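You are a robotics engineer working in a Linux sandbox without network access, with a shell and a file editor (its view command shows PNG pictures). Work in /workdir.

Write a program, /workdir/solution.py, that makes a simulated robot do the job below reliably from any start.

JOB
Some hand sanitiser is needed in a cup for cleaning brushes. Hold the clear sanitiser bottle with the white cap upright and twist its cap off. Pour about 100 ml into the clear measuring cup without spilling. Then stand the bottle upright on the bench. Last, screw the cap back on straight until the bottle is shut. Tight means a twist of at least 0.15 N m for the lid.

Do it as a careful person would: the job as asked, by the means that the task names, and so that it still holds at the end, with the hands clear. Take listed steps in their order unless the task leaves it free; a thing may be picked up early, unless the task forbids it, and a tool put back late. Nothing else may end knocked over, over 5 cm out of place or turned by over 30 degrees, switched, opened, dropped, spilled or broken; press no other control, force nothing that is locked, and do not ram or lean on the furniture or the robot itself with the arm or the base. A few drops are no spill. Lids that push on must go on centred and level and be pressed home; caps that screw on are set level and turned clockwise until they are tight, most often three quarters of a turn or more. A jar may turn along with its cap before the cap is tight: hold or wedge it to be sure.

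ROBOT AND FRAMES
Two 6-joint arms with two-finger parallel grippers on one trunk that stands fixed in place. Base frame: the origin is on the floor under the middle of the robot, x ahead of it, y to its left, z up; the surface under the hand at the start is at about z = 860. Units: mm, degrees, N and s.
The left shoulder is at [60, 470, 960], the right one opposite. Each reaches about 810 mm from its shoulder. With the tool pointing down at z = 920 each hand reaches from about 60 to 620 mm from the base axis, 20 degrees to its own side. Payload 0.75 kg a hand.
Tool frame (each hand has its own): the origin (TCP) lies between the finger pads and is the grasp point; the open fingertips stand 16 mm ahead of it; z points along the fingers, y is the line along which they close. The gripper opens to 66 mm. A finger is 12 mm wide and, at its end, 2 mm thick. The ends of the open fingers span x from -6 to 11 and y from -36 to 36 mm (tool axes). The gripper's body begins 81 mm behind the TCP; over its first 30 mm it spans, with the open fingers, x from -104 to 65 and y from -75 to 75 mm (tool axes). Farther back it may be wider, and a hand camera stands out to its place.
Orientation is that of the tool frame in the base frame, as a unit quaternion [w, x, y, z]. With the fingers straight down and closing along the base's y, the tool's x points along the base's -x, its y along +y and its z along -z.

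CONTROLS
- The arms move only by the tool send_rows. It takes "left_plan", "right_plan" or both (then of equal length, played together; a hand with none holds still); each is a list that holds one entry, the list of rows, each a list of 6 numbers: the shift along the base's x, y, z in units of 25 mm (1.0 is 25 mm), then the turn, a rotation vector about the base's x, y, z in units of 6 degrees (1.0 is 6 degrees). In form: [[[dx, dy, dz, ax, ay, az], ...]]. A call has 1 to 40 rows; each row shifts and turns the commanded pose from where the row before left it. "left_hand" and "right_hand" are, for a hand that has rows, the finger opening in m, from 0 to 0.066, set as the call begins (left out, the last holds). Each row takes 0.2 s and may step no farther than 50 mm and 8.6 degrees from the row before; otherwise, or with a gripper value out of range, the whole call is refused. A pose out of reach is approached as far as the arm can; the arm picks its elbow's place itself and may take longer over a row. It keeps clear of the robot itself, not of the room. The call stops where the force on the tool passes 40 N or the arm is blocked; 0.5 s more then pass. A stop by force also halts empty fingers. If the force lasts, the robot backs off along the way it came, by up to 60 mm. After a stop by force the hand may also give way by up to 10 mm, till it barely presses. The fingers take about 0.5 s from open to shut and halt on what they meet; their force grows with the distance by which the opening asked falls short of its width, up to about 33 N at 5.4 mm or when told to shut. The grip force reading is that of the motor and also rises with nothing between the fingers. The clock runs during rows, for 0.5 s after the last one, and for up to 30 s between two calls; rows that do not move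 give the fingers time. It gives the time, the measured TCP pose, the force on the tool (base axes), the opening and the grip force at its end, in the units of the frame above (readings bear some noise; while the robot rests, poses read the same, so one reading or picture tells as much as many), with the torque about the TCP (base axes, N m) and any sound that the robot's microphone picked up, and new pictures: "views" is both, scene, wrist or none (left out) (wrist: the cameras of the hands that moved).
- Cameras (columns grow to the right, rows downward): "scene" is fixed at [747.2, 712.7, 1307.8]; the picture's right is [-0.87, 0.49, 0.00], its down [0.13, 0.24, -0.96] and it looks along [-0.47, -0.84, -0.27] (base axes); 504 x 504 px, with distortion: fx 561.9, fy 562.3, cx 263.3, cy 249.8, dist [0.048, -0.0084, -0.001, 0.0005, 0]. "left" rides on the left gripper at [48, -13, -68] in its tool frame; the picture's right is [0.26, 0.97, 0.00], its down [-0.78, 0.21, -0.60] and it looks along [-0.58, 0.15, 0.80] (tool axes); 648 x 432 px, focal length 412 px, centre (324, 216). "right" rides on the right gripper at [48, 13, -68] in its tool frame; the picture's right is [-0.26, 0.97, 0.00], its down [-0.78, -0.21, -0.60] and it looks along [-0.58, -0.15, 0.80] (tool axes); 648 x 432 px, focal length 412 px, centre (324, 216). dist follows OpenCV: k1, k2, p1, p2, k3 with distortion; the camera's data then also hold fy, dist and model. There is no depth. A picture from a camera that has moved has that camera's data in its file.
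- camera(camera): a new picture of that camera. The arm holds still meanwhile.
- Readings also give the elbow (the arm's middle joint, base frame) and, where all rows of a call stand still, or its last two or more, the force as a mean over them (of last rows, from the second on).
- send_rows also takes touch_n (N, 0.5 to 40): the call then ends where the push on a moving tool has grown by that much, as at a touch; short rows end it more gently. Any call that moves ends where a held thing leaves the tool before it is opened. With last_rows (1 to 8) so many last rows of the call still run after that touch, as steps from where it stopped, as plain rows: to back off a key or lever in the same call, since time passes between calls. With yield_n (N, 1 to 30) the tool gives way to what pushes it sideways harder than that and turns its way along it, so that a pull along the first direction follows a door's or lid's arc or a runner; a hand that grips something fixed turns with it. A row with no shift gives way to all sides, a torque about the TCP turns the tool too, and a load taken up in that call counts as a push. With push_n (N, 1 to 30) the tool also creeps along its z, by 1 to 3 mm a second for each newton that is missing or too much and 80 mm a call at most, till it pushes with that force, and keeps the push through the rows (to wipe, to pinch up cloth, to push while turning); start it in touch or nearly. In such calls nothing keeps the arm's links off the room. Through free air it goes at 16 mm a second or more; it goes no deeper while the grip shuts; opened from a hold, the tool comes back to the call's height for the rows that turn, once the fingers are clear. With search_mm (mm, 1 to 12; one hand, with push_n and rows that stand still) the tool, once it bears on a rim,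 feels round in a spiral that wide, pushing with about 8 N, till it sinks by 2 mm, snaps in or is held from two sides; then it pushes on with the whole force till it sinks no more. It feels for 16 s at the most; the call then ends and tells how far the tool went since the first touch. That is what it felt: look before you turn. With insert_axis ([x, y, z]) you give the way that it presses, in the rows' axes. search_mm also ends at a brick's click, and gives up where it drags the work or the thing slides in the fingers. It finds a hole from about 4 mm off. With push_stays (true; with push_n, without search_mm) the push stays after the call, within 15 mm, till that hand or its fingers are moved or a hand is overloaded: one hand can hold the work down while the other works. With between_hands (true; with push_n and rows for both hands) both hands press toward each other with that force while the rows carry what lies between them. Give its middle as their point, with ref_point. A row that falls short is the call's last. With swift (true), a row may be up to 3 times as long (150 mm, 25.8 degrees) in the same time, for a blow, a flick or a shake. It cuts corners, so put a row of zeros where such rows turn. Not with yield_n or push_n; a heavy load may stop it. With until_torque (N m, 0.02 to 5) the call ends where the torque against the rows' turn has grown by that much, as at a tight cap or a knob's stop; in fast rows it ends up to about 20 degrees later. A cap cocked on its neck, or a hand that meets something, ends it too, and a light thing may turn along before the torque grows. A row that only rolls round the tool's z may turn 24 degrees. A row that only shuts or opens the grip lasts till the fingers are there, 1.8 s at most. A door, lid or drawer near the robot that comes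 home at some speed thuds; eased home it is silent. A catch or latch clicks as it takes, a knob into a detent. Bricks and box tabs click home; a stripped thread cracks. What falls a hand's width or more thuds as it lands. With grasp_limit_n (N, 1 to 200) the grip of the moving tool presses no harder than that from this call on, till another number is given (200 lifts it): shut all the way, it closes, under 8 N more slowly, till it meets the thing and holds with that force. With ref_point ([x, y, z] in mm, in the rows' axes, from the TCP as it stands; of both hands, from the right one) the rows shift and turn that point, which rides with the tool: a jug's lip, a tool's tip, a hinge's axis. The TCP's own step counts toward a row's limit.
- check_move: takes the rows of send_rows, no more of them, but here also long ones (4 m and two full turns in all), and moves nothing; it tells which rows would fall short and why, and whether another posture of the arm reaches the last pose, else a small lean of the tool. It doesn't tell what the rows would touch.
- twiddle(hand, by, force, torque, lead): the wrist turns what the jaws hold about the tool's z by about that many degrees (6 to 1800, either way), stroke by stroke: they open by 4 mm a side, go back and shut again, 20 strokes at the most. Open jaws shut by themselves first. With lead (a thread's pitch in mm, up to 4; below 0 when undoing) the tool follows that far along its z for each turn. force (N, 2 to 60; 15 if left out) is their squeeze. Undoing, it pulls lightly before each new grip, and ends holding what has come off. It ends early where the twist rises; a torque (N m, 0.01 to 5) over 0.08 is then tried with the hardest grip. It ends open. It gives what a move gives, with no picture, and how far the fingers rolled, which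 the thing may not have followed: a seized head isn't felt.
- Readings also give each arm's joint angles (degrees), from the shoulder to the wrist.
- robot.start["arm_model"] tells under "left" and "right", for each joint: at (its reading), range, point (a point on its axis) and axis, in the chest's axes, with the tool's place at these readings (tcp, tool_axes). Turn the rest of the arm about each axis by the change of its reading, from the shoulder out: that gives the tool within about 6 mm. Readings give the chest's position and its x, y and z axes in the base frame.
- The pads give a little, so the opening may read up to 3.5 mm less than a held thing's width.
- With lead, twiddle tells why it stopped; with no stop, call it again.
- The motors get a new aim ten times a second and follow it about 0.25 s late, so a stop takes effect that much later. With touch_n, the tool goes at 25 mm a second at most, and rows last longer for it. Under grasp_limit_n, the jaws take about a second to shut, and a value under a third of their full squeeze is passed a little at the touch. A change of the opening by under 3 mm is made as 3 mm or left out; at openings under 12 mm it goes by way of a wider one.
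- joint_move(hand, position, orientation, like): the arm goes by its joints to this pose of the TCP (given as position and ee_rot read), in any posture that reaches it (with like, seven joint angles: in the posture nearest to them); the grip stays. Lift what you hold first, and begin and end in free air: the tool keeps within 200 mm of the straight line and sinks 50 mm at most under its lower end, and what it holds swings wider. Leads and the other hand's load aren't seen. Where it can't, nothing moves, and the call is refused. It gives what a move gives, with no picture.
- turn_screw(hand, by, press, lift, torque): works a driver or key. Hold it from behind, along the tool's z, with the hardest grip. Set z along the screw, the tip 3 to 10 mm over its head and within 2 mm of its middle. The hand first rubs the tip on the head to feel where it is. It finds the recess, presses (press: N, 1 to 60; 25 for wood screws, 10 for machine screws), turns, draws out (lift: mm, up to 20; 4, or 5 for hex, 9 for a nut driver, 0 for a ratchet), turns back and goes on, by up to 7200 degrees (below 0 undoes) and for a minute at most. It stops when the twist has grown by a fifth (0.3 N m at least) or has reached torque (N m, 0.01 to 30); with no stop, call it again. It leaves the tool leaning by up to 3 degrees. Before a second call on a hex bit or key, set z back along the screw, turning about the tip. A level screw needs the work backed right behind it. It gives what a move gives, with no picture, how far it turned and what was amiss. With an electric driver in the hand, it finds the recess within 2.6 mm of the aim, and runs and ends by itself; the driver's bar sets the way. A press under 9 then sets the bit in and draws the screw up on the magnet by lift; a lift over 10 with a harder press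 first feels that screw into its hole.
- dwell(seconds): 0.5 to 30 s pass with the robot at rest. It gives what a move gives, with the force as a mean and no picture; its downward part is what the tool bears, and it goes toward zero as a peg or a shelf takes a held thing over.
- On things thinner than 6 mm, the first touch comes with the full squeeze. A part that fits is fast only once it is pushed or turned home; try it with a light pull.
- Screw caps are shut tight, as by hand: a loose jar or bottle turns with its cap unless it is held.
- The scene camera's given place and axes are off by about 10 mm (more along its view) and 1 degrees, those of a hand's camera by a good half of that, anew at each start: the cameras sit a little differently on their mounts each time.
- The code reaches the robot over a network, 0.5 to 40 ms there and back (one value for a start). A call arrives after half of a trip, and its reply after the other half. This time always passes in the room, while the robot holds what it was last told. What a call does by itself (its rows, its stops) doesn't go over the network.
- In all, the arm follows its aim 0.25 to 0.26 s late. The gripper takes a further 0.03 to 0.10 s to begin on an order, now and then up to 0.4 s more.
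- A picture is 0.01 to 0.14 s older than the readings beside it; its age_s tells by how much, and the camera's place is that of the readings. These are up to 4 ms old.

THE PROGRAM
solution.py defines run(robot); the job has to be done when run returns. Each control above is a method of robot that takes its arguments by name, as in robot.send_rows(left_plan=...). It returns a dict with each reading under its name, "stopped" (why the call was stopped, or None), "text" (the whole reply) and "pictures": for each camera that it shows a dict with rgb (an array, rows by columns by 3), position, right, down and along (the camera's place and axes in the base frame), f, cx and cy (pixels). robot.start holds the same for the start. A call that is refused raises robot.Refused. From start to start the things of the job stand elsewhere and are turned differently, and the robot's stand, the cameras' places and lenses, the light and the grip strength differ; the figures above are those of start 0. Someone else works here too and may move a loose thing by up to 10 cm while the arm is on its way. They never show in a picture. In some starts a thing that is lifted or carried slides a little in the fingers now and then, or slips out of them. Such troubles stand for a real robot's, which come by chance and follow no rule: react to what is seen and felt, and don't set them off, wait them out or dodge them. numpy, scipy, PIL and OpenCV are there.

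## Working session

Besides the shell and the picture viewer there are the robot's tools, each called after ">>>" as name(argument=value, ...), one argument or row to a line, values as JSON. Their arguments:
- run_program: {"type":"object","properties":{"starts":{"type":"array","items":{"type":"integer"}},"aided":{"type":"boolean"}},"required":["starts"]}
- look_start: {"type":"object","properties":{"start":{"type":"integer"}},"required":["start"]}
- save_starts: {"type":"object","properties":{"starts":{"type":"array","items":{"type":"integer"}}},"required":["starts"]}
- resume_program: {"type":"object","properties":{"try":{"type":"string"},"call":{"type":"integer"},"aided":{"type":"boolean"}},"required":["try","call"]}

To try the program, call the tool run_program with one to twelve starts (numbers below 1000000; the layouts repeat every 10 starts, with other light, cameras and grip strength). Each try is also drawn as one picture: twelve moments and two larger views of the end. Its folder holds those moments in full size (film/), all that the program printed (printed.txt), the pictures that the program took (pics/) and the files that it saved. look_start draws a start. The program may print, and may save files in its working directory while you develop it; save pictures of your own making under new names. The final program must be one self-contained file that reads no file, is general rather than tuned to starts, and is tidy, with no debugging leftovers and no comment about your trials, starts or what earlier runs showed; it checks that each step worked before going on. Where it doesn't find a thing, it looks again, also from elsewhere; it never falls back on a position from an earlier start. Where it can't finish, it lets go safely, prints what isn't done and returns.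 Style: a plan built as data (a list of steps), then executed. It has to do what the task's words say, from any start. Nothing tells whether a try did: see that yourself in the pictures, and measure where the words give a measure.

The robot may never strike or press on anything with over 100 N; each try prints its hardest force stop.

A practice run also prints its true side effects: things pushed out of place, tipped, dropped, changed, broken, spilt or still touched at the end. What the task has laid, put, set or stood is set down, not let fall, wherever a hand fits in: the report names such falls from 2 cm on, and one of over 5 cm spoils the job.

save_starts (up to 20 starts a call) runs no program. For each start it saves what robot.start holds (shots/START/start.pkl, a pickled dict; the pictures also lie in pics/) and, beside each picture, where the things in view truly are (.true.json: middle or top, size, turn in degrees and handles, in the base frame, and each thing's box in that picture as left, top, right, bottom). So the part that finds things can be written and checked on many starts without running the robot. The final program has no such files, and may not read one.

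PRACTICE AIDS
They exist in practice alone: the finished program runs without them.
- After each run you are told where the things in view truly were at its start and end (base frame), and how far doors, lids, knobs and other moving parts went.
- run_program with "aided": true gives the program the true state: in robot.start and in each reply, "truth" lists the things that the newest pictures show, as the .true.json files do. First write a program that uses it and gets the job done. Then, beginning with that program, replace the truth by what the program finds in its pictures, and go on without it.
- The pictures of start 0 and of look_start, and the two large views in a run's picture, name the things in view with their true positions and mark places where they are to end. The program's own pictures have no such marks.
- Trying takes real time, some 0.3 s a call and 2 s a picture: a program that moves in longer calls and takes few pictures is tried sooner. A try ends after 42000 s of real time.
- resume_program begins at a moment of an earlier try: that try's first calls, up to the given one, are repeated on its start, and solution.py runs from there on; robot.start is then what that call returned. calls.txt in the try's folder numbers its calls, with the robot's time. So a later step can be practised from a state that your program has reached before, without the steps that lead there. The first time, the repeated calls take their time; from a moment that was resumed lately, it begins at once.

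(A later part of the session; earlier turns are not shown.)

```bash
cd /workdir && cat src/b_calib.py; cat ed.py dv.py t52.py dev_solution.py allfake.sh; ls; ls runs* tries* 2>/dev/null | head -40
```

```text
# ---------------------------------------------------------------- pictures and self-calibration

# The two corners of each open fingertip in the right tool's frame; the left hand is its mirror image.
TIP_CORNERS = np.array([[7.1, -33.1, 17.4], [-3.0, -32.8, 16.8], [7.1, 33.2, 17.6], [-2.7, 32.7, 16.7]])


class View:
    """One picture of a hand's camera. read is the camera's pose as reported, pose the calibrated one."""

    def __init__(self, hand, picture, joints):
        self.hand, self.joints = hand, joints
        self.rgb = np.ascontiguousarray(picture["rgb"])
        self.f = picture["f"]
        self.centre = np.array([picture["cx"], picture["cy"]], float) - 0.5
        if picture.get("dist") is not None:
            K = np.array([[self.f, 0, self.centre[0]], [0, picture.get("fy", self.f), self.centre[1]], [0, 0, 1]])
            square = K.copy()
            square[1, 1] = self.f
            self.rgb = cv2.undistort(self.rgb, K, np.asarray(picture["dist"], float), None, square)
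        u, _, vt = np.linalg.svd(np.c_[picture["right"], picture["down"], picture["along"]])
        self.read = self.pose = Pose(picture["position"], u @ vt)
        self.stray = np.zeros(6)
        self.free = np.ones(self.rgb.shape[:2], np.uint8)

    def find_features(self):
        grey = (0.6 * self.rgb.min(2) + 0.4 * self.rgb.mean(2)).astype(np.uint8)
        sift = cv2.SIFT_create(nfeatures=1000, contrastThreshold=0.015, enable_precise_upscale=True)
        keys, looks = sift.detectAndCompute(grey, cv2.erode(self.free, np.ones((9, 9))))
        looks = np.zeros((0, 128), np.float32) if looks is None else looks
        self.looks = np.sqrt(looks / (looks.sum(1, keepdims=True) + 1e-6))
        self.spots = (np.array([k.pt for k in keys]).reshape(-1, 2) - self.centre) / self.f

    def project(self, points):
        c = self.pose.to_local(points)
        return c[..., :2] / np.maximum(c[..., 2:], 1e-3) * self.f + self.centre

    def rays(self, pixels):
        x = (np.asarray(pixels, float) - self.centre) / self.f
        return unit(np.concatenate([x, np.ones(x.shape[:-1] + (1,))], -1) @ self.pose.R.T)

    def shades(self, blur, colour):
        """The blurred picture in one mix of colours, about 1 on the bench and NaN where a finger is in the way."""
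        shades = cv2.GaussianBlur(self.rgb @ np.float32(colour), (0, 0), blur)
        shades /= np.percentile(self.rgb[::4, ::4, 1], 80) + 1
        shades[self.free == 0] = np.nan
        return shades

    def sample(self, image, points):
        """An image's values where the points fall in this view, NaN outside it."""
        pixels = self.project(points).astype(np.float32)
        flat = pixels.reshape(-1, 2)
        padded = np.resize(flat, (len(flat) // 1024 + 1, 1024, 2))
        values = cv2.remap(image, padded, None, cv2.INTER_LINEAR, borderValue=(np.nan,) * 4)
        return values.reshape((-1,) + image.shape[2:])[:len(flat)].reshape(pixels.shape[:-1] + image.shape[2:])


def find_fingers(views):
    """What stays dark in all views of one hand: the pixels free of it, and the fingertips' corners."""
    mirror = SIDE[views[0].hand]
    grey = np.max([v.rgb.min(2) for v in views], 0)[:, ::mirror]
    dark = (grey < np.percentile(grey, [8, 65]).mean()).astype(np.uint8)
    outlines = sorted(cv2.findContours(dark, cv2.RETR_EXTERNAL, cv2.CHAIN_APPROX_NONE)[0], key=cv2.contourArea)[-2:]
    free = cv2.erode(cv2.drawContours(np.ones_like(dark), outlines, -1, 0, -1), np.ones((9, 9)))
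    outlines.sort(key=lambda outline: outline[:, 0, 0].mean())
    corners = []
    for outline, ahead, way in zip(outlines, ((0.3, -1), (-0.85, -0.5)), (-1, 1)):
        outline = outline[:, 0].astype(np.float32)
        outline = np.roll(outline, -np.argmax(outline @ ahead), 0)[::way]
        edges = []
        for a, b in ((-80, -12), (6, 26), (50, 120)):
            dx, dy, x, y = cv2.fitLine(outline[a:b], cv2.DIST_HUBER, 0, 0.01, 0.01).ravel()
            outward = np.array([-dy, dx]) * np.sign((outline[b] - outline[a]) @ (dx, dy)) * way
            edges.append([*outward, -outward @ (x, y) - 0.45])
        corners += [np.cross(a, b) for a, b in zip(edges, edges[1:])]
    corners = np.array(corners)[:, :2] / np.array(corners)[:, 2:]
    if mirror < 0:
        corners[:, 0] = grey.shape[1] - 1 - corners[:, 0]
    return np.ascontiguousarray(free[:, ::mirror]), corners


def matches(a, b):
    """Index pairs of the features that two views share."""
    if a.pose.R[:, 2] @ b.pose.R[:, 2] < 0.45 or min(len(a.spots), len(b.spots)) < 10:
        return []
    alike = a.looks @ b.looks.T
    i, j = np.arange(len(alike)), alike.argmax(1)
    best, mutual = alike[i, j], alike.argmax(0)[j] == i
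    alike[i, j] = -1
    keep = mutual & (1 - best < 0.64 * (1 - alike.max(1)))
    i, j = i[keep], j[keep]
    rays_a, rays_b = a.rays(a.spots[i] * a.f + a.centre), b.rays(b.spots[j] * b.f + b.centre)
    keep = np.abs(np.cross(rays_a, rays_b) @ unit(b.pose.p - a.pose.p + 1e-6)) < 0.15
    i, j = i[keep], j[keep]
    if len(i) < 10:
        return []
    _, inliers = cv2.findEssentialMat(a.spots[i], b.spots[j], np.eye(3), cv2.RANSAC, 0.999, 1.2 / a.f)
    if inliers is None or inliers.sum() < 9 or inliers.mean() < 0.5:
        return []
    keep = inliers.ravel() > 0
    return list(zip(i[keep], j[keep]))


def lens_slope(c):
    """Derivative of the picture's coordinates (as tangents) by points c in the camera's frame."""
    slope = np.zeros((len(c), 2, 3))
    slope[:, 0, 0] = slope[:, 1, 1] = 1
    slope[:, :, 2] = -c[:, :2] / c[:, 2:]
    return slope / c[:, 2, None, None]


class Calibration:
    """Finds, by bundle adjustment, each joint's zero error and how each camera really sits."""

    SLOTS = {"left": slice(0, 12), "right": slice(12, 24)}
    SPREAD = np.array(2 * [0.7, 0.7, 1, 2, 2, 2, 4, 4, 7, 0.35, 0.35, 0.35])
    STRAY_SPREAD = np.array([0.5, 0.5, 0.5, 0.08, 0.08, 0.08])

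    def __init__(self, mounts):
        self.mounts = mounts
        self.errors = np.zeros(24)
        self.lift = np.zeros(3)  # brings the bench, as it is seen, to its height
        self.views, self.links = [], []
        self.free, self.tips = {}, {}

    def joint_errors(self, hand):
        return self.errors[self.SLOTS[hand]][:6]

    def _mount_error(self, hand):
        error = self.errors[self.SLOTS[hand]][6:]
        return Pose(error[:3], turn(error[3:]))

    def camera(self, hand):
        """The camera's pose in its tool's frame."""
        return self.mounts[hand] * self._mount_error(hand)

    def true_pose(self, hand, joints, read):
        """Where something that rides on the hand is, given where it is read to be."""
        tool = forward(hand, joints + self.joint_errors(hand)).shifted(self.lift)
        return tool * forward(hand, joints).inverse() * read

    def place(self, view):
        """Set the view's pose from the errors; return its derivative by them (mm and radians)."""
        pose = self.true_pose(view.hand, view.joints, view.read)
        view.pose = (pose * self._mount_error(view.hand)).stepped(view.stray)
        points, axes, _ = chain(view.hand, view.joints + self.joint_errors(view.hand))
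        by_joints = np.radians(np.c_[np.cross(axes, pose.p - points), axes].T)
        return np.c_[by_joints, linalg.block_diag(pose.R, np.radians(pose.R))]

    def add(self, views):
        """Take in views of both hands with open fingers."""
        for hand in SIDE:
            own = [v for v in self.views + views if v.hand == hand]
            self.free[hand], corners = find_fingers(own)
            self.tips[hand] = (corners - own[0].centre) / own[0].f
        for view in views:
            view.free = self.free[view.hand]
            view.find_features()
            self.place(view)
            n = len(self.views)
            for k, other in enumerate(self.views):
                self.links += [((n, i), (k, j)) for i, j in matches(view, other)]
            self.views.append(view)

    def _tracks(self):
        root = {}

        def find(x):
            while root.setdefault(x, x) != x:
                root[x] = x = root[root[x]]
            return x

        for a, b in self.links:
            root[find(a)] = find(b)
        groups = {}
        for x in list(root):
            groups.setdefault(find(x), []).append(x)
        return [g for g in groups.values() if len({k for k, _ in g}) == len(g)]

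    def _fingertip_terms(self, size, scale):
        """Weighted misses of the fingertips' corners, and their derivative by the errors."""
        misses, slopes = [], []
        for hand, seen in self.tips.items():
            c = self.camera(hand).to_local(TIP_CORNERS * [1, SIDE[hand], 1])
            miss = c[:, :2] / c[:, 2:] - seen
            weight = ((2 * scale / 400) ** 2 + (miss ** 2).sum(1, keepdims=True)) ** -0.5
            by_mount = np.concatenate([-lens_slope(c), lens_slope(c) @ np.radians(cross_matrices(c))], 2)
            slope = np.zeros((8, size))
            slope[:, self.SLOTS[hand]][:, 6:] = (by_mount * weight[:, None]).reshape(8, 6)
            misses.append((miss * weight).ravel())
            slopes.append(slope)
        return np.concatenate(misses), np.concatenate(slopes)

    def solve(self, rounds=18):
        """Robust Gauss-Newton on the errors, a small stray pose per view, and the points.

        Returns how many sightings of the points fit.
        """
        views, tracks = self.views, self._tracks()
        if len(tracks) < 20:
            return 0
        seen_in = np.array([k for track in tracks for k, _ in track])
        which = np.repeat(np.arange(len(tracks)), [len(track) for track in tracks])
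        spots = np.array([views[k].spots[i] for track in tracks for k, i in track])
        focal = np.array([v.f for v in views])[seen_in, None]
        first = np.flatnonzero(np.r_[True, np.diff(which) > 0])
        home_p = np.array([v.pose.p for v in views])[seen_in[first]]
        home_R = np.array([v.pose.R for v in views])[seen_in[first]]
        X = np.c_[spots[first], np.full(len(tracks), 1 / 800)]  # direction and inverse depth from home
        n, size = len(views), 24 + 6 * len(views)
        prior = np.r_[self.SPREAD, np.tile(self.STRAY_SPREAD, n)] ** -2.0
        rows = np.arange(2 * len(spots)).reshape(-1, 2, 1)

        def spread_out(blocks, index, count):
            width = blocks.shape[2]
            r, c = np.broadcast_arrays(rows, index[:, None, None] * width + np.arange(width))
            return sparse.csr_matrix((blocks.ravel(), (r.ravel(), c.ravel())), (rows.size, count * width))

        for k in range(rounds):
            slopes = np.zeros((6 * n, size))
            for i, v in enumerate(views):
                slopes[6 * i:6 * i + 6, self.SLOTS[v.hand]] = self.place(v)
            slopes[:, 24:] = np.diag(np.tile([1, 1, 1] + 3 * [math.radians(1)], n))
            P = np.array([v.pose.p for v in views])[seen_in]
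            R = np.array([v.pose.R for v in views])[seen_in]
            basis = np.concatenate([home_R[which][:, :, :2], (home_p[which] - P)[:, :, None]], 2)
            d = np.einsum("nij,nj->ni", basis, X[which]) + home_R[which][:, :, 2]
            c = np.einsum("nji,nj->ni", R, d)
            c[:, 2] = np.maximum(c[:, 2], 0.02)
            miss = (c[:, :2] / c[:, 2:] - spots) * focal
            distance = np.linalg.norm(miss, axis=1)
            scale = max(0.5, 40 * 0.65 ** k)
            weight = (scale ** 2 + distance ** 2) ** -0.5
            by_d = lens_slope(c) * (focal[:, 0] * weight)[:, None, None] @ R.transpose(0, 2, 1)
            by_point = by_d @ basis
            by_view = np.concatenate([-by_d * X[which, 2, None, None], by_d @ cross_matrices(d)], 2)
            A, B = spread_out(by_view, seen_in, n), spread_out(by_point, which, len(X))
            residual = (miss * weight[:, None]).ravel()
            own = np.add.reduceat(by_point.transpose(0, 2, 1) @ by_point, first) + np.diag([1e-2, 1e-2, 1e4])
            own = np.linalg.inv(own)
            own_inverse = sparse.bsr_matrix((own, np.arange(len(X)), np.arange(len(X) + 1)))
            shared = A.T @ B
            tip_miss, tip_slope = self._fingertip_terms(size, scale)
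            H = slopes.T @ (A.T @ A - shared @ own_inverse @ shared.T).toarray() @ slopes
            H += np.diag(prior) + tip_slope.T @ tip_slope
            g = slopes.T @ (A.T @ residual - shared @ (own_inverse @ (B.T @ residual)))
            g += prior * np.r_[self.errors, np.ravel([v.stray for v in views])] + tip_slope.T @ tip_miss
            step = -np.linalg.solve(H, g) * (k >= 2)
            X -= (own_inverse @ (B.T @ residual + shared.T @ (slopes @ step))).reshape(-1, 3)
            X[:, 2] = np.clip(X[:, 2], 1e-5, 1 / 60)
            self.errors += step[:24]
            for v, change in zip(views, step[24:].reshape(-1, 6)):
                v.stray = v.stray + change
        good = distance < 1.2
        sure = (np.bincount(which, good) >= 3) & (np.sqrt(own[:, 2, 2]) / X[:, 2] ** 2 < 6)
        points = home_p + np.einsum("nij,nj->ni", home_R, np.c_[X[:, :2], np.ones(len(X))]) / X[:, 2:]
        on_bench = sure & (np.abs(points - [480, 0, BENCH]) < [270, 400, 15]).all(1)
        if on_bench.sum() > 10:
            self.lift[2] += BENCH - np.median(points[on_bench, 2])
        for v in views:
            self.place(v)
        return int(good.sum())
def sub(path, old, new, count=1):
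    s=open(path).read(); assert s.count(old)>=1,(path,old); open(path,'w').write(s.replace(old,new,count))
def cut(path, first, nxt, new):
    s=open(path).read(); a=s.index(first); b=s.index(nxt,a) if nxt else len(s); open(path,'w').write(s[:a]+new+s[b:])
E_,F_,G_,H_,D_='src/e_motion.py','src/f_plan.py','src/g_steps.py','src/h_run.py','src/d_find.py'
"""dev: load a run's log, calibrate from its survey, give calibrated Views."""
import harness,pickle,os,glob
from main import *
from mont import mont
np.set_printoptions(precision=1,suppress=True,linewidth=200)
def runs(pat): return sorted((os.path.basename(d) for d in glob.glob('/workdir/runs/'+pat)),key=lambda r:(r[:3],int(r.split('start')[1])))
class Run:
    def __init__(s,run,ncal=18):
        s.name=run; s.L=harness.read(run); s.rig=Rig(type('R',(),{'start':harness.unpack(s.L[0][2])})); s.nows=[]; now=None; s.T=[]; tap=harness.Tap.__new__(harness.Tap); tap.__dict__['truth']={}
        for name,kw,r in s.L:
            if 'left_position' in r: now=r
            s.nows.append(now); tap._t(r); s.T.append(dict(tap.truth))
        f=f'/workdir/runs/{run}/cal.pkl'; C=s.cal=s.rig.calibration
        s.survey=[s.view(n,c) for n in range(ncal+1) for c in s.L[n][2].get('pictures',{}) if c!='scene']
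        if os.path.exists(f):
            C.errors,C.free,C.lift,st,s.good=pickle.load(open(f,'rb'))
            for v,k in zip(s.survey,st): v.stray=k; v.free=C.free[v.hand]; C.place(v)
        else:
            C.add(s.survey); s.good=C.solve(); pickle.dump((C.errors,C.free,C.lift,[v.stray for v in s.survey],s.good),open(f,'wb'))
    def at(s,n): s.rig.now=s.nows[n]; return s.rig
    def cams(s,cam): return [n for n,(_,_,r) in enumerate(s.L) if cam in r.get('pictures',{})]
    def tags(s,tag): return [int(l.split()[0]) for l in open(f'/workdir/runs/{s.name}/out.txt') if l[0].isdigit() and l.split(' ',1)[1].startswith(tag+' ')]
    def last(s,n,cam): return max(k for k in s.cams(cam) if k<=n)
    def view(s,n,c=None):
        P=harness.unpack(s.L[n][2])['pictures']; c=c or list(P)[0]; rig=s.at(n)
        if c=='scene': return View(c,P[c],None)
        v=View(c,P[c],rig.joints(c)); v.free=rig.calibration.free.get(c,v.free); rig.calibration.place(v); return v
    def foot(s,n,k='mixing cup'): return np.r_[s.T[n][k]['centre'][:2],860.]
def crop(v,centre,w,h,out=3.0,img=None):
    """Upright virtual view centred on a point: w x h mm at `out` px per mm."""
    d=centre-v.pose.p; z=unit(d); x=unit(np.cross(z,UP)); y=np.cross(z,x)
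    gx,gy=np.meshgrid((np.arange(int(w*out))-w*out/2)/out,(np.arange(int(h*out))-h*out/2)/out)
    p=v.project(centre+gx[...,None]*x+gy[...,None]*y).astype(np.float32)
    return cv2.remap(v.rgb if img is None else img,p[...,0],p[...,1],cv2.INTER_CUBIC)[:,:,::-1].copy()
def seen(v,p,m=0):
    x,y=v.project(p); return m<=x<648-m and m<=y<432-m and v.free[int(y),int(x)]>0
def out(ims,cols,labels=None,scale=1.0): mont(ims,cols,'view/a.png',scale,labels)
def drawn(v,outline,centre,at,w,h,o=3.0,axis=UP,img=None):
    """crop with an outline's points drawn."""
    im=crop(v,at,w,h,o,img); pts=trace(v,outline,centre,axis)[0][0]
    z=unit(at-v.pose.p); x=unit(np.cross(z,UP)); y=np.cross(z,x); d=pts-v.pose.p; d=d/(d@z)[:,None]*np.linalg.norm(at-v.pose.p)
    for a,b in zip(d@x,d@y): cv2.circle(im,(int((a+w/2)*o*16),int((b+h/2)*o*16)),12,(0,0,255),-1,cv2.LINE_AA,4)
    return im
from dv import *
R=Run('017_start29'); ims=[];lab=[]
for n in (31,36,43,45,47,51,75,78,106):
    v=R.view(n); ims.append(v.rgb[:,:,::-1].copy()); lab.append(str(n))
out(ims,3,lab,0.82)
v=R.view(106)
for s,c in candidates([v],CUP,np.array([436.9,154.4,860]),130): print('%.2f'%s,c,shadow([v],c))
import sys,os
sys.path.insert(0,'/workdir')
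import harness,main
import numpy as np
START=int(os.getcwd().split('start')[-1])
def after(index,fault):
    step=main.PLAN[index]; left=[fault]
    def action(job):
        step.action(job)
        if left: print('FAULT after',step.name); left.pop()(job)
    main.PLAN[index]=step._replace(action=action)
def drop_cap(job):
    rig,h=job.rig,job.helper
    way=np.array([45,-75*main.SIDE[h],0.]); rig.go(h,rig.pose(h).shifted(way),rest=1); rig.fingers(h,66); rig.fingers(h,0)
def stuck(job): job.stuck=True
def relay(job):
    hand=main.OTHER[job.holder]
    _,spot,heading=main.best(main.spot_options(hand,job.things(),job.spots))[0]
    job.holder,job.helper,job.spot,job.heading,job.relay=hand,main.OTHER[hand],spot,heading,True
def faults():
    if START==28: after(4,drop_cap)
    if START==24: after(4,drop_cap)
    if START==29: after(4,drop_cap)
def go(tap):
    if os.path.exists('/workdir/FAULTS'): faults()
    main.TAP.append(tap); main.run(tap)
def run(robot): harness.run(robot,go)
#!/bin/bash
# allfake.sh events...
for e in "$@"; do for i in 0 1 2 3 4 5 6 7 8 9; do echo $i$e; done; done | OMP_NUM_THREADS=1 xargs -P 2 -I{} sh -c 'python3 fake.py {} > /tmp/fk_{}.txt 2>&1'
for e in "$@"; do for i in 0 1 2 3 4 5 6 7 8 9; do f=/tmp/fk_$i$e.txt; if grep -qE "Not done|!!|Traceback" $f; then echo "--- $i$e"; uniq -c $f | grep -v "cup reads" | cut -c1-200; else echo -n "$i$e ok($(grep -c Trying $f)) "; fi; done; echo; done
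__pycache__
allfake.sh
bak
build.py
dev_solution.py
devlib.py
dv.py
e1.py
e2.py
ed.py
exp1.py
exp2.py
exp3.py
exp4.py
fake.py
final.py
fing.pkl
fing.py
fitm.py
harness.py
lg.py
lgs.py
main.py
mont.py
pics
pl.py
plot.py
pours
pourset.py
rnd.py
runs
sfm.py
shots
solution.py
src
start0
survey_design.py
survey_opt.py
t1.py
t10.py
t11.py
t12.py
t13.py
t14.py
t15.py
t16.py
t17.py
t18.py
t19.py
t2.py
t20.py
t21.py
t22.py
t23.npy
t23.py
t24.py
t25.py
t26.py
t27.py
t28.py
t29.py
t3.py
t30.py
t31.py
t32.py
t33.py
t34.py
t35.py
t36.py
t37.py
t38.py
t39.py
t4.py
t40.py
t41.py
t42.py
t43.py
t44.py
t45.py
t46.py
t47.py
t48.py
t49.py
t5.py
t50.py
t51.py
t52.py
t53.py
t6.py
t7.py
t8.py
t9.py
t_cal.py
tr.py
view
runs:
002_start0
003_start0
003_start4
004_start0
004_start1
004_start2
004_start3
004_start4
004_start5
005_start0
005_start4
006_start0
007_start0
007_start1
007_start2
007_start3
007_start6
007_start7
008_start10
008_start11
008_start12
008_start13
008_start14
008_start15
008_start16
008_start17
008_start18
008_start19
008_start4
008_start5
009_start20
009_start21
009_start22
009_start24
009_start26
009_start27
010_start20
010_start21
010_start22
```

```bash
cd /workdir && cat fake.py | head -150; grep -n "held\|Trying\|lower" runs/017_start29/out.txt | head -80
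```

```text
"""Kinematic stand-in for the robot, with perception replaced by truth: tests planner + step logic."""
import sys,time,pickle,traceback
import harness,main
from main import *
START=harness.unpack(harness.read('008_start10')[0][2])
class Ref(Exception): pass
class Fake:
    Refused=Ref
    def __init__(s,lay,events=()):
        s.b0,s.cup,s.spots,s.others,*_=pickle.load(open(f'runs/008_start1{lay}/map.pkl','rb'))
        s.bottle=Pose(s.b0); s.cap=Pose(s.b0+UP*181); s.screw=0.0; s.on=True; s.vol=0.0; s.t=0.0; s.n=0; s.pics=0; s.events=list(events); s.flow=0; s.slip=0
        s.q={}; s.gap={'left':66.,'right':66.}; s.held={}; s.worst={}
        for h in SIDE:
            q,k=START[h+'_joint angles'],SIDE[h]; s.q[h]=np.array([k*q[0],q[1],q[3],k*q[4],q[5],k*q[6]],float)
        s.aim={h:forward(h,s.q[h]+SAG) for h in SIDE}
        s.mount={h:forward(h,s.q[h]).inverse()*View(h,START['pictures'][h],None).read for h in SIDE}
        s.start=s.reply(); s.start['pictures']={h:s.pic(h) for h in SIDE}
    def tool(s,h): return forward(h,s.q[h])
    def pic(s,h):
        c=s.tool(h)*s.mount[h]; return dict(rgb=np.zeros((432,648,3),np.uint8),f=412.,cx=324,cy=216,position=c.p,right=c.R[:,0],down=c.R[:,1],along=c.R[:,2])
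    def reply(s,stopped=None):
        r=dict(t=s.t,stopped=stopped,text='',pictures={})
        for h in SIDE:
            T=s.tool(h); x,y,z,w=Rotation.from_matrix(T.R).as_quat(); q,k=s.q[h],SIDE[h]
            r.update({h+'_position':T.p,h+'_ee_rot':[w,x,y,z],h+'_finger_gap':s.gap[h],h+'_joint angles':[k*q[0],q[1],0,q[2],k*q[3],q[4],k*q[5]],h+'_wrist_force':[0,0,0],h+'_wrist_torque':0})
        return r
    def tick(s,dt):
        s.t+=dt
        for h,(what,rel) in s.held.items():
            if what=='bottle':
                s.bottle=s.tool(h)*rel
                if s.slip>0 and s.bottle.p[2]>BENCH:
                    d=min(s.slip,(s.bottle.p[2]-BENCH)/max(0.3,s.bottle.R[2,2])); s.slip-=d; rel=rel*Pose(-UP*d); s.held[h]=(what,rel); s.bottle=s.tool(h)*rel
                    if rel.p[0]>145: s.gap[h]=22; s.slip=0; s.held[h]=(what,Pose([154,0,0],rel.R))
                if s.on and not any(w=='cap' for w,_ in s.held.values()): s.cap=s.bottle*Pose(UP*(181+4.5*min(1,s.screw/270)))
            else:
                new=s.tool(h)*rel
                if s.on:
                    s.screw+=turn_of(new.R@s.cap.R.T)[2]
                    if s.screw>=270 and new.p[2]>s.bottle.p[2]+192: s.on=False
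                elif np.linalg.norm(new.p-s.bottle.to_world(UP*185.5))<3: s.on=True; s.screw=270
                s.cap=new
        tilt=angle_between(s.bottle.R[:,2],UP)
        if not s.on:
            head=max(0,(tilt-82)*14-s.vol); s.flow+=(head/2.4-s.flow)*min(1,dt/0.5); s.vol+=s.flow*dt
        for e in list(s.events):
            if e(s): s.events.remove(e)
        B={h:arm_balls(h,s.q[h],s.held.get(h,[0])[0]=='bottle') for h in SIDE}
        for k,v in (('things',min(room_to_things(B[h],[cup_at(s.cup),*s.others]) for h in SIDE)),('arms',room_between(B['left'],B['right'])),('bench',min((B[h][:,2]-B[h][:,3]).min()-BENCH for h in SIDE)),
            ('bottle',min([room_to_things(B[h][8:],[bottle_at(s.bottle.p)]) for h in SIDE if s.bottle.p[2]<870],default=999))):
            if v<s.worst.get(k,(999,))[0]: s.worst[k]=(round(v),s.n)
    def camera(s,camera): s.n+=1; s.pics+=1; s.tick(0.15); return {'pictures':{camera:s.pic(camera)},'text':''}
    def joint_move(s,hand,position,orientation,like):
        s.n+=1; k=SIDE[hand]; q=np.array([k*like[0],like[1],like[3],k*like[4],like[5],k*like[6]]); a=s.q[hand]
        for x in np.linspace(a,q-SAG-np.sign(q-a)*DEAD_BAND/2,15): s.q[hand]=x; s.tick(0.2)
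        s.aim[hand]=forward(hand,q); return s.reply()
    def grip(s,h,to):
        T=s.tool(h)
        if to>0:
            s.gap[h]=to; what=s.held.pop(h,[0])[0]
            if what=='bottle':
                s.slip=0
                if s.bottle.p[2]>BENCH+7 or s.bottle.R[2,2]<0.99: print('  !! bottle let go',s.n,s.bottle.p,s.bottle.R[:,2])
                s.bottle=Pose(on_bench(s.bottle.p),align(s.bottle.R[:,2],UP)@s.bottle.R)
            return
        b=T.to_local(s.bottle.to_world(UP*100)); c=T.to_local(s.cap.p)
        if np.abs(b[1:]).max()<8: s.gap[h]=51; s.held[h]=('bottle',T.inverse()*s.bottle)
        elif np.linalg.norm(c)<12: s.gap[h]=26; s.held[h]=('cap',T.inverse()*s.cap)
        else: s.gap[h]=0
    def send_rows(s,push_n=None,insert_axis=None,until_torque=None,search_mm=None,**kw):
        s.n+=1; plans={h:kw[h+'_plan'][0] for h in SIDE if h+'_plan' in kw}; n=len(list(plans.values())[0]); assert 1<=n<=40 and all(len(p)==n for p in plans.values())
        for h in SIDE:
            if h+'_hand' in kw: s.grip(h,kw[h+'_hand']*1000)
        q0={h:s.q[h].copy() for h in SIDE}
        for k in range(n):
            for h,rows in plans.items():
                st=np.array(rows[k])*[25,25,25,6,6,6]; a=np.linalg.norm(st[3:])
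                if np.linalg.norm(st[:3])>50 or a>(24 if a and abs(st[3:]@s.aim[h].R[:,2])/a>0.999 else 8.6): raise Ref('row too long %s'%st)
                what=s.held.get(h,[0])[0]
                if insert_axis:
                    d=insert_axis[2]*3
                    if what=='bottle': d=max(d,BENCH-s.bottle.p[2])
                    if what=='cap':
                        floor=s.bottle.p[2]+181+4.5*min(1,s.screw/270) if math.dist(s.cap.p[:2],s.bottle.p[:2])<20 else BENCH+16
                        d=max(d,floor-s.cap.p[2]) if not(s.on and s.screw<270) else floor-s.cap.p[2]
                    st[2]+=d
                elif push_n and what=='cap': st[2]=s.bottle.p[2]+181+4.5*min(1,s.screw/270)-s.cap.p[2]
                if until_torque and s.on and s.screw<=0: s.aim[h]=s.tool(h); s.tick(0.7); return s.reply('the torque grew by the amount asked')
                if push_n: s.aim[h]=forward(h,s.q[h]+SAG)
                s.aim[h]=s.aim[h].stepped(st); q=joints_for(h,s.aim[h],s.q[h])
                if joint_room(q)<0 or np.abs(q-SAG-s.q[h]).max()>40 or abs(q[4])<8: print('  !! joints',s.n,h,q,s.q[h])
                s.q[h]=np.clip(s.q[h],q-SAG-DEAD_BAND/2,q-SAG+DEAD_BAND/2)
                if what:
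                    T=s.tool(h); z=(T*s.held[h][1]).p[2]
                    floor=BENCH if what=='bottle' else s.bottle.p[2]+181+4.5*np.clip(s.screw/270,0,1)+(0 if s.on or math.dist(s.cap.p[:2],s.bottle.p[:2])<2.5 else 8) if math.dist(s.cap.p[:2],s.bottle.p[:2])<20 else BENCH+16
                    if z<floor or what=='cap' and s.on and s.screw<270: s.q[h]=joints_for(h,T.shifted(UP*(floor-z)),s.q[h])
            s.tick(0.2)
        if push_n: s.aim[h]=forward(h,s.q[h]+SAG+np.sign(s.q[h]-q0[h])*(np.abs(s.q[h]-q0[h])>0.2)*DEAD_BAND/2)
        s.tick(0.5); return s.reply()
def patch(F):
    def inview(v,p): x,y=v.project(p); return 0<x<648 and 0<y<432 and v.pose.to_local(p)[2]>0
    def locate(views,look,near,half,rise=3.0):
        if look is CUP: p,m=F.cup,F.cup+UP*50
        elif look is CAP_TOP: p=m=F.cap.p
        else:
            p,m=F.bottle.p,F.bottle.to_world(UP*170)
            if F.on and look is RING_FROM_ABOVE or not F.on and (look is SHUT_BOTTLE or look is CAP_FROM_BELOW): return None
        return p.copy() if (np.abs(p-near)<=np.r_[np.broadcast_to(half,2),rise+6]).all() and any(inview(v,m) for v in views) else None
    main.locate=locate
    main.bottle_in_hand=lambda v,tool,before: tool.inverse()*F.bottle if v.hand in F.held else None
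    main.cap_in_hand=lambda v,tool: (tool.inverse()*Pose(F.cap.p,tool.R@about_y(180)) if v.hand in F.held else None)
    main.read_cup=lambda *a: F.vol if F.vol>12 else None
    main.map_bench=lambda v,k:(F.spots,F.others)
    Calibration.add=lambda s,v:None; Calibration.solve=lambda s:1000
def go(lay,events=(),verbose=False):
    F=Fake(lay,events); patch(F); main.TAP[:]=[F] if verbose else []; t=time.process_time()
    try: main.run(F)
    except Exception: traceback.print_exc()
    print(lay,'t %.0f calls %d pics %d cpu %.0f'%(F.t,F.n,F.pics,time.process_time()-t),'vol %.0f on %s screw %.0f'%(F.vol,F.on,F.screw),F.bottle.p,{k:v if verbose else v[0] for k,v in F.worst.items()})
def holds(s,w): return any(x==w for x,_ in s.held.values())
def tilt(s): return angle_between(s.bottle.R[:,2],UP)
def slip(when,mm):
    def e(s):
        if holds(s,'bottle') and when(s): s.slip=mm; return True
    return e
def drop_cap(when,onneck=False):
    def e(s):
        if holds(s,'cap') and when(s):
            h=[h for h in s.held if s.held[h][0]=='cap'][0]; s.held.pop(h); s.gap[h]=0
            if onneck: s.cap=Pose(s.bottle.p+UP*185.5); s.on=True; s.screw=270
            else: s.cap=Pose(min(s.spots,key=lambda p:np.linalg.norm(p-s.bottle.p-[-20,90*SIDE[h]*-1,0]))+UP*16)
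            return True
    return e
def move(what,when):
    def e(s):
        if when(s):
            p={'cup':s.cup,'bottle':s.bottle.p,'cap':s.cap.p}[what]; others=[x for x in (s.cup,s.bottle.p,s.cap.p) if x is not p]
            c=[q for q in s.spots if 60<math.dist(q[:2],p[:2])<100 and min(math.dist(q[:2],o[:2]) for o in others if math.dist(o[:2],p[:2])>5)>110 and q[0]>300]
            if not c: print('   no place'); return True
            q=c[np.random.RandomState(s.n+int(p[0])).randint(len(c))]
            if what=='cup': s.cup=q.copy()
            if what=='bottle': s.bottle=Pose(q); s.cap=Pose(q+UP*181)
            if what=='cap': s.cap=Pose(q+UP*16)
            return True
    return e
EV={'a':lambda:slip(lambda s:s.bottle.p[2]>865,22),'b':lambda:slip(lambda s:not s.on and s.bottle.p[2]>865,500),'c':lambda:slip(lambda s:tilt(s)>15,500),'d':lambda:slip(lambda s:tilt(s)>40,20),
 'e':lambda:slip(lambda s:s.vol>80 and tilt(s)<10,500),'f':lambda:drop_cap(lambda s:not s.on and s.cap.p[2]>1080),'g':lambda:drop_cap(lambda s:s.vol>80 and s.cap.p[2]>1050),'h':lambda:drop_cap(lambda s:s.vol>80 and math.dist(s.cap.p[:2],s.bottle.p[:2])<5 and s.cap.p[2]<1065,True),
 'i':lambda:move('bottle',lambda s:s.n>20),'j':lambda:move('bottle',lambda s:s.n>25),'k':lambda:move('cup',lambda s:s.n>25),'l':lambda:move('cup',lambda s:not s.on and s.bottle.p[2]>870),'m':lambda:move('cap',lambda s:s.vol>80),'n':lambda:slip(lambda s:tilt(s)>35,500)}
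if __name__=='__main__':
    for a in sys.argv[1:] or '0123456789':
14:36 t69 held 0.41 [99.9  1.  -2.1 -0.5]
16:37 t69 held 0.42 [99.2 -0.2 -2.1  0.8]
17:39 t71 held 0.38 [99.3 -0.4 -2.2  0.8]
18:41 t72 held 0.41 [99.4 -0.1 -2.2  0.7]
19:43 t74 held 0.48 [99.1  0.7 -1.9 -0.1]
20:45 t76 held 0.08 [100.4  -2.8  -2.1  -0.7]
21:47 t78 held 0.04 [97.4 -3.7  1.4 -0.6]
23:49 t81 lower right 14.3 0.3 -> 10.5 lag 14.0 [-0.8, -3.3, 10.3]
24:51 t82 held 0.15 [98.3 -0.5 -0.6 -0.1]
25:Trying to stand the bottle where both hands reach it: the bottle does not stand flat.
27:52 t82 held 0.16 [96.6 -1.4 -2.9 -0.4]
28:54 t83 held 0.19 [99.2  0.1 -2.5  0.2]
29:56 t85 held 0.14 [99.4  0.1 -1.   0.3]
30:58 t86 held 0.03 [97.5 -4.8 -2.  -0.8]
32:60 t89 lower right 23.4 9.1 -> 10.8 lag 14.3 [-4.8, -11.5, 10.9]
33:62 t90 held 0.23 [97.6 -1.  -1.2 -0.4]
34:Trying to stand the bottle where both hands reach it: the bottle does not stand flat.
36:63 t90 held 0.22 [99.4 -1.7 -1.3 -0.5]
37:65 t91 held 0.19 [95.4 -4.3 -2.2 -0.9]
38:67 t93 held 0.22 [98.  -2.1 -2.2 -0.6]
39:69 t94 held 0.05 [100.7  -1.6  -0.3  -0.2]
41:71 t97 lower right 22.4 9.2 -> 9.7 lag 13.2 [-5.3, -12.2, 9.5]
42:73 t98 held 0.22 [93.9 -2.  -1.4 -0.6]
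45:78 t102 held 0.65 [99.4  2.5 -2.4  2.9]
46:79 t103 lower right 7.2 -0.1 -> 3.8 lag 7.3 [-1.2, 0.7, 7.5]
47:80 t104 lower right 7.3 0.2 -> 3.6 lag 14.4 [-2.8, -2.5, 11.2]
49:82 t105 held 0.54 [99.5  4.5 -2.5  2.2]
62:Trying to lay the cap down: the cap is not where it was.
68:Trying to pour 100 ml: there is no clear way to pour and to watch the cup.
70:110 t151 held 0.73 [99.4  3.4 -2.3  2.9]
71:Trying to pour 100 ml: neither hand has a clear way with the bottle.
73:Trying to pour 100 ml: neither hand has a clear way with the bottle.
75:Trying to pour 100 ml: neither hand has a clear way with the bottle.
77:Trying to pour 100 ml: neither hand has a clear way with the bottle.
79:Trying to pour 100 ml: neither hand has a clear way with the bottle.
81:Trying to pour 100 ml: neither hand has a clear way with the bottle.
83:Trying to pour 100 ml: neither hand has a clear way with the bottle.
```

```bash
cd /workdir && python3 t52.py
```

```text
0.58 [304.   54.  858.5] 0.11876398
0.55 [436.6 152.8 862.9] 0.044022262
0.55 [436.6 152.8 862.9] 0.044022262
0.34 [515.4  52.8 858.8] 0.0039025545
0.27 [308.3 130.3 858.3] -0.00033196807
```

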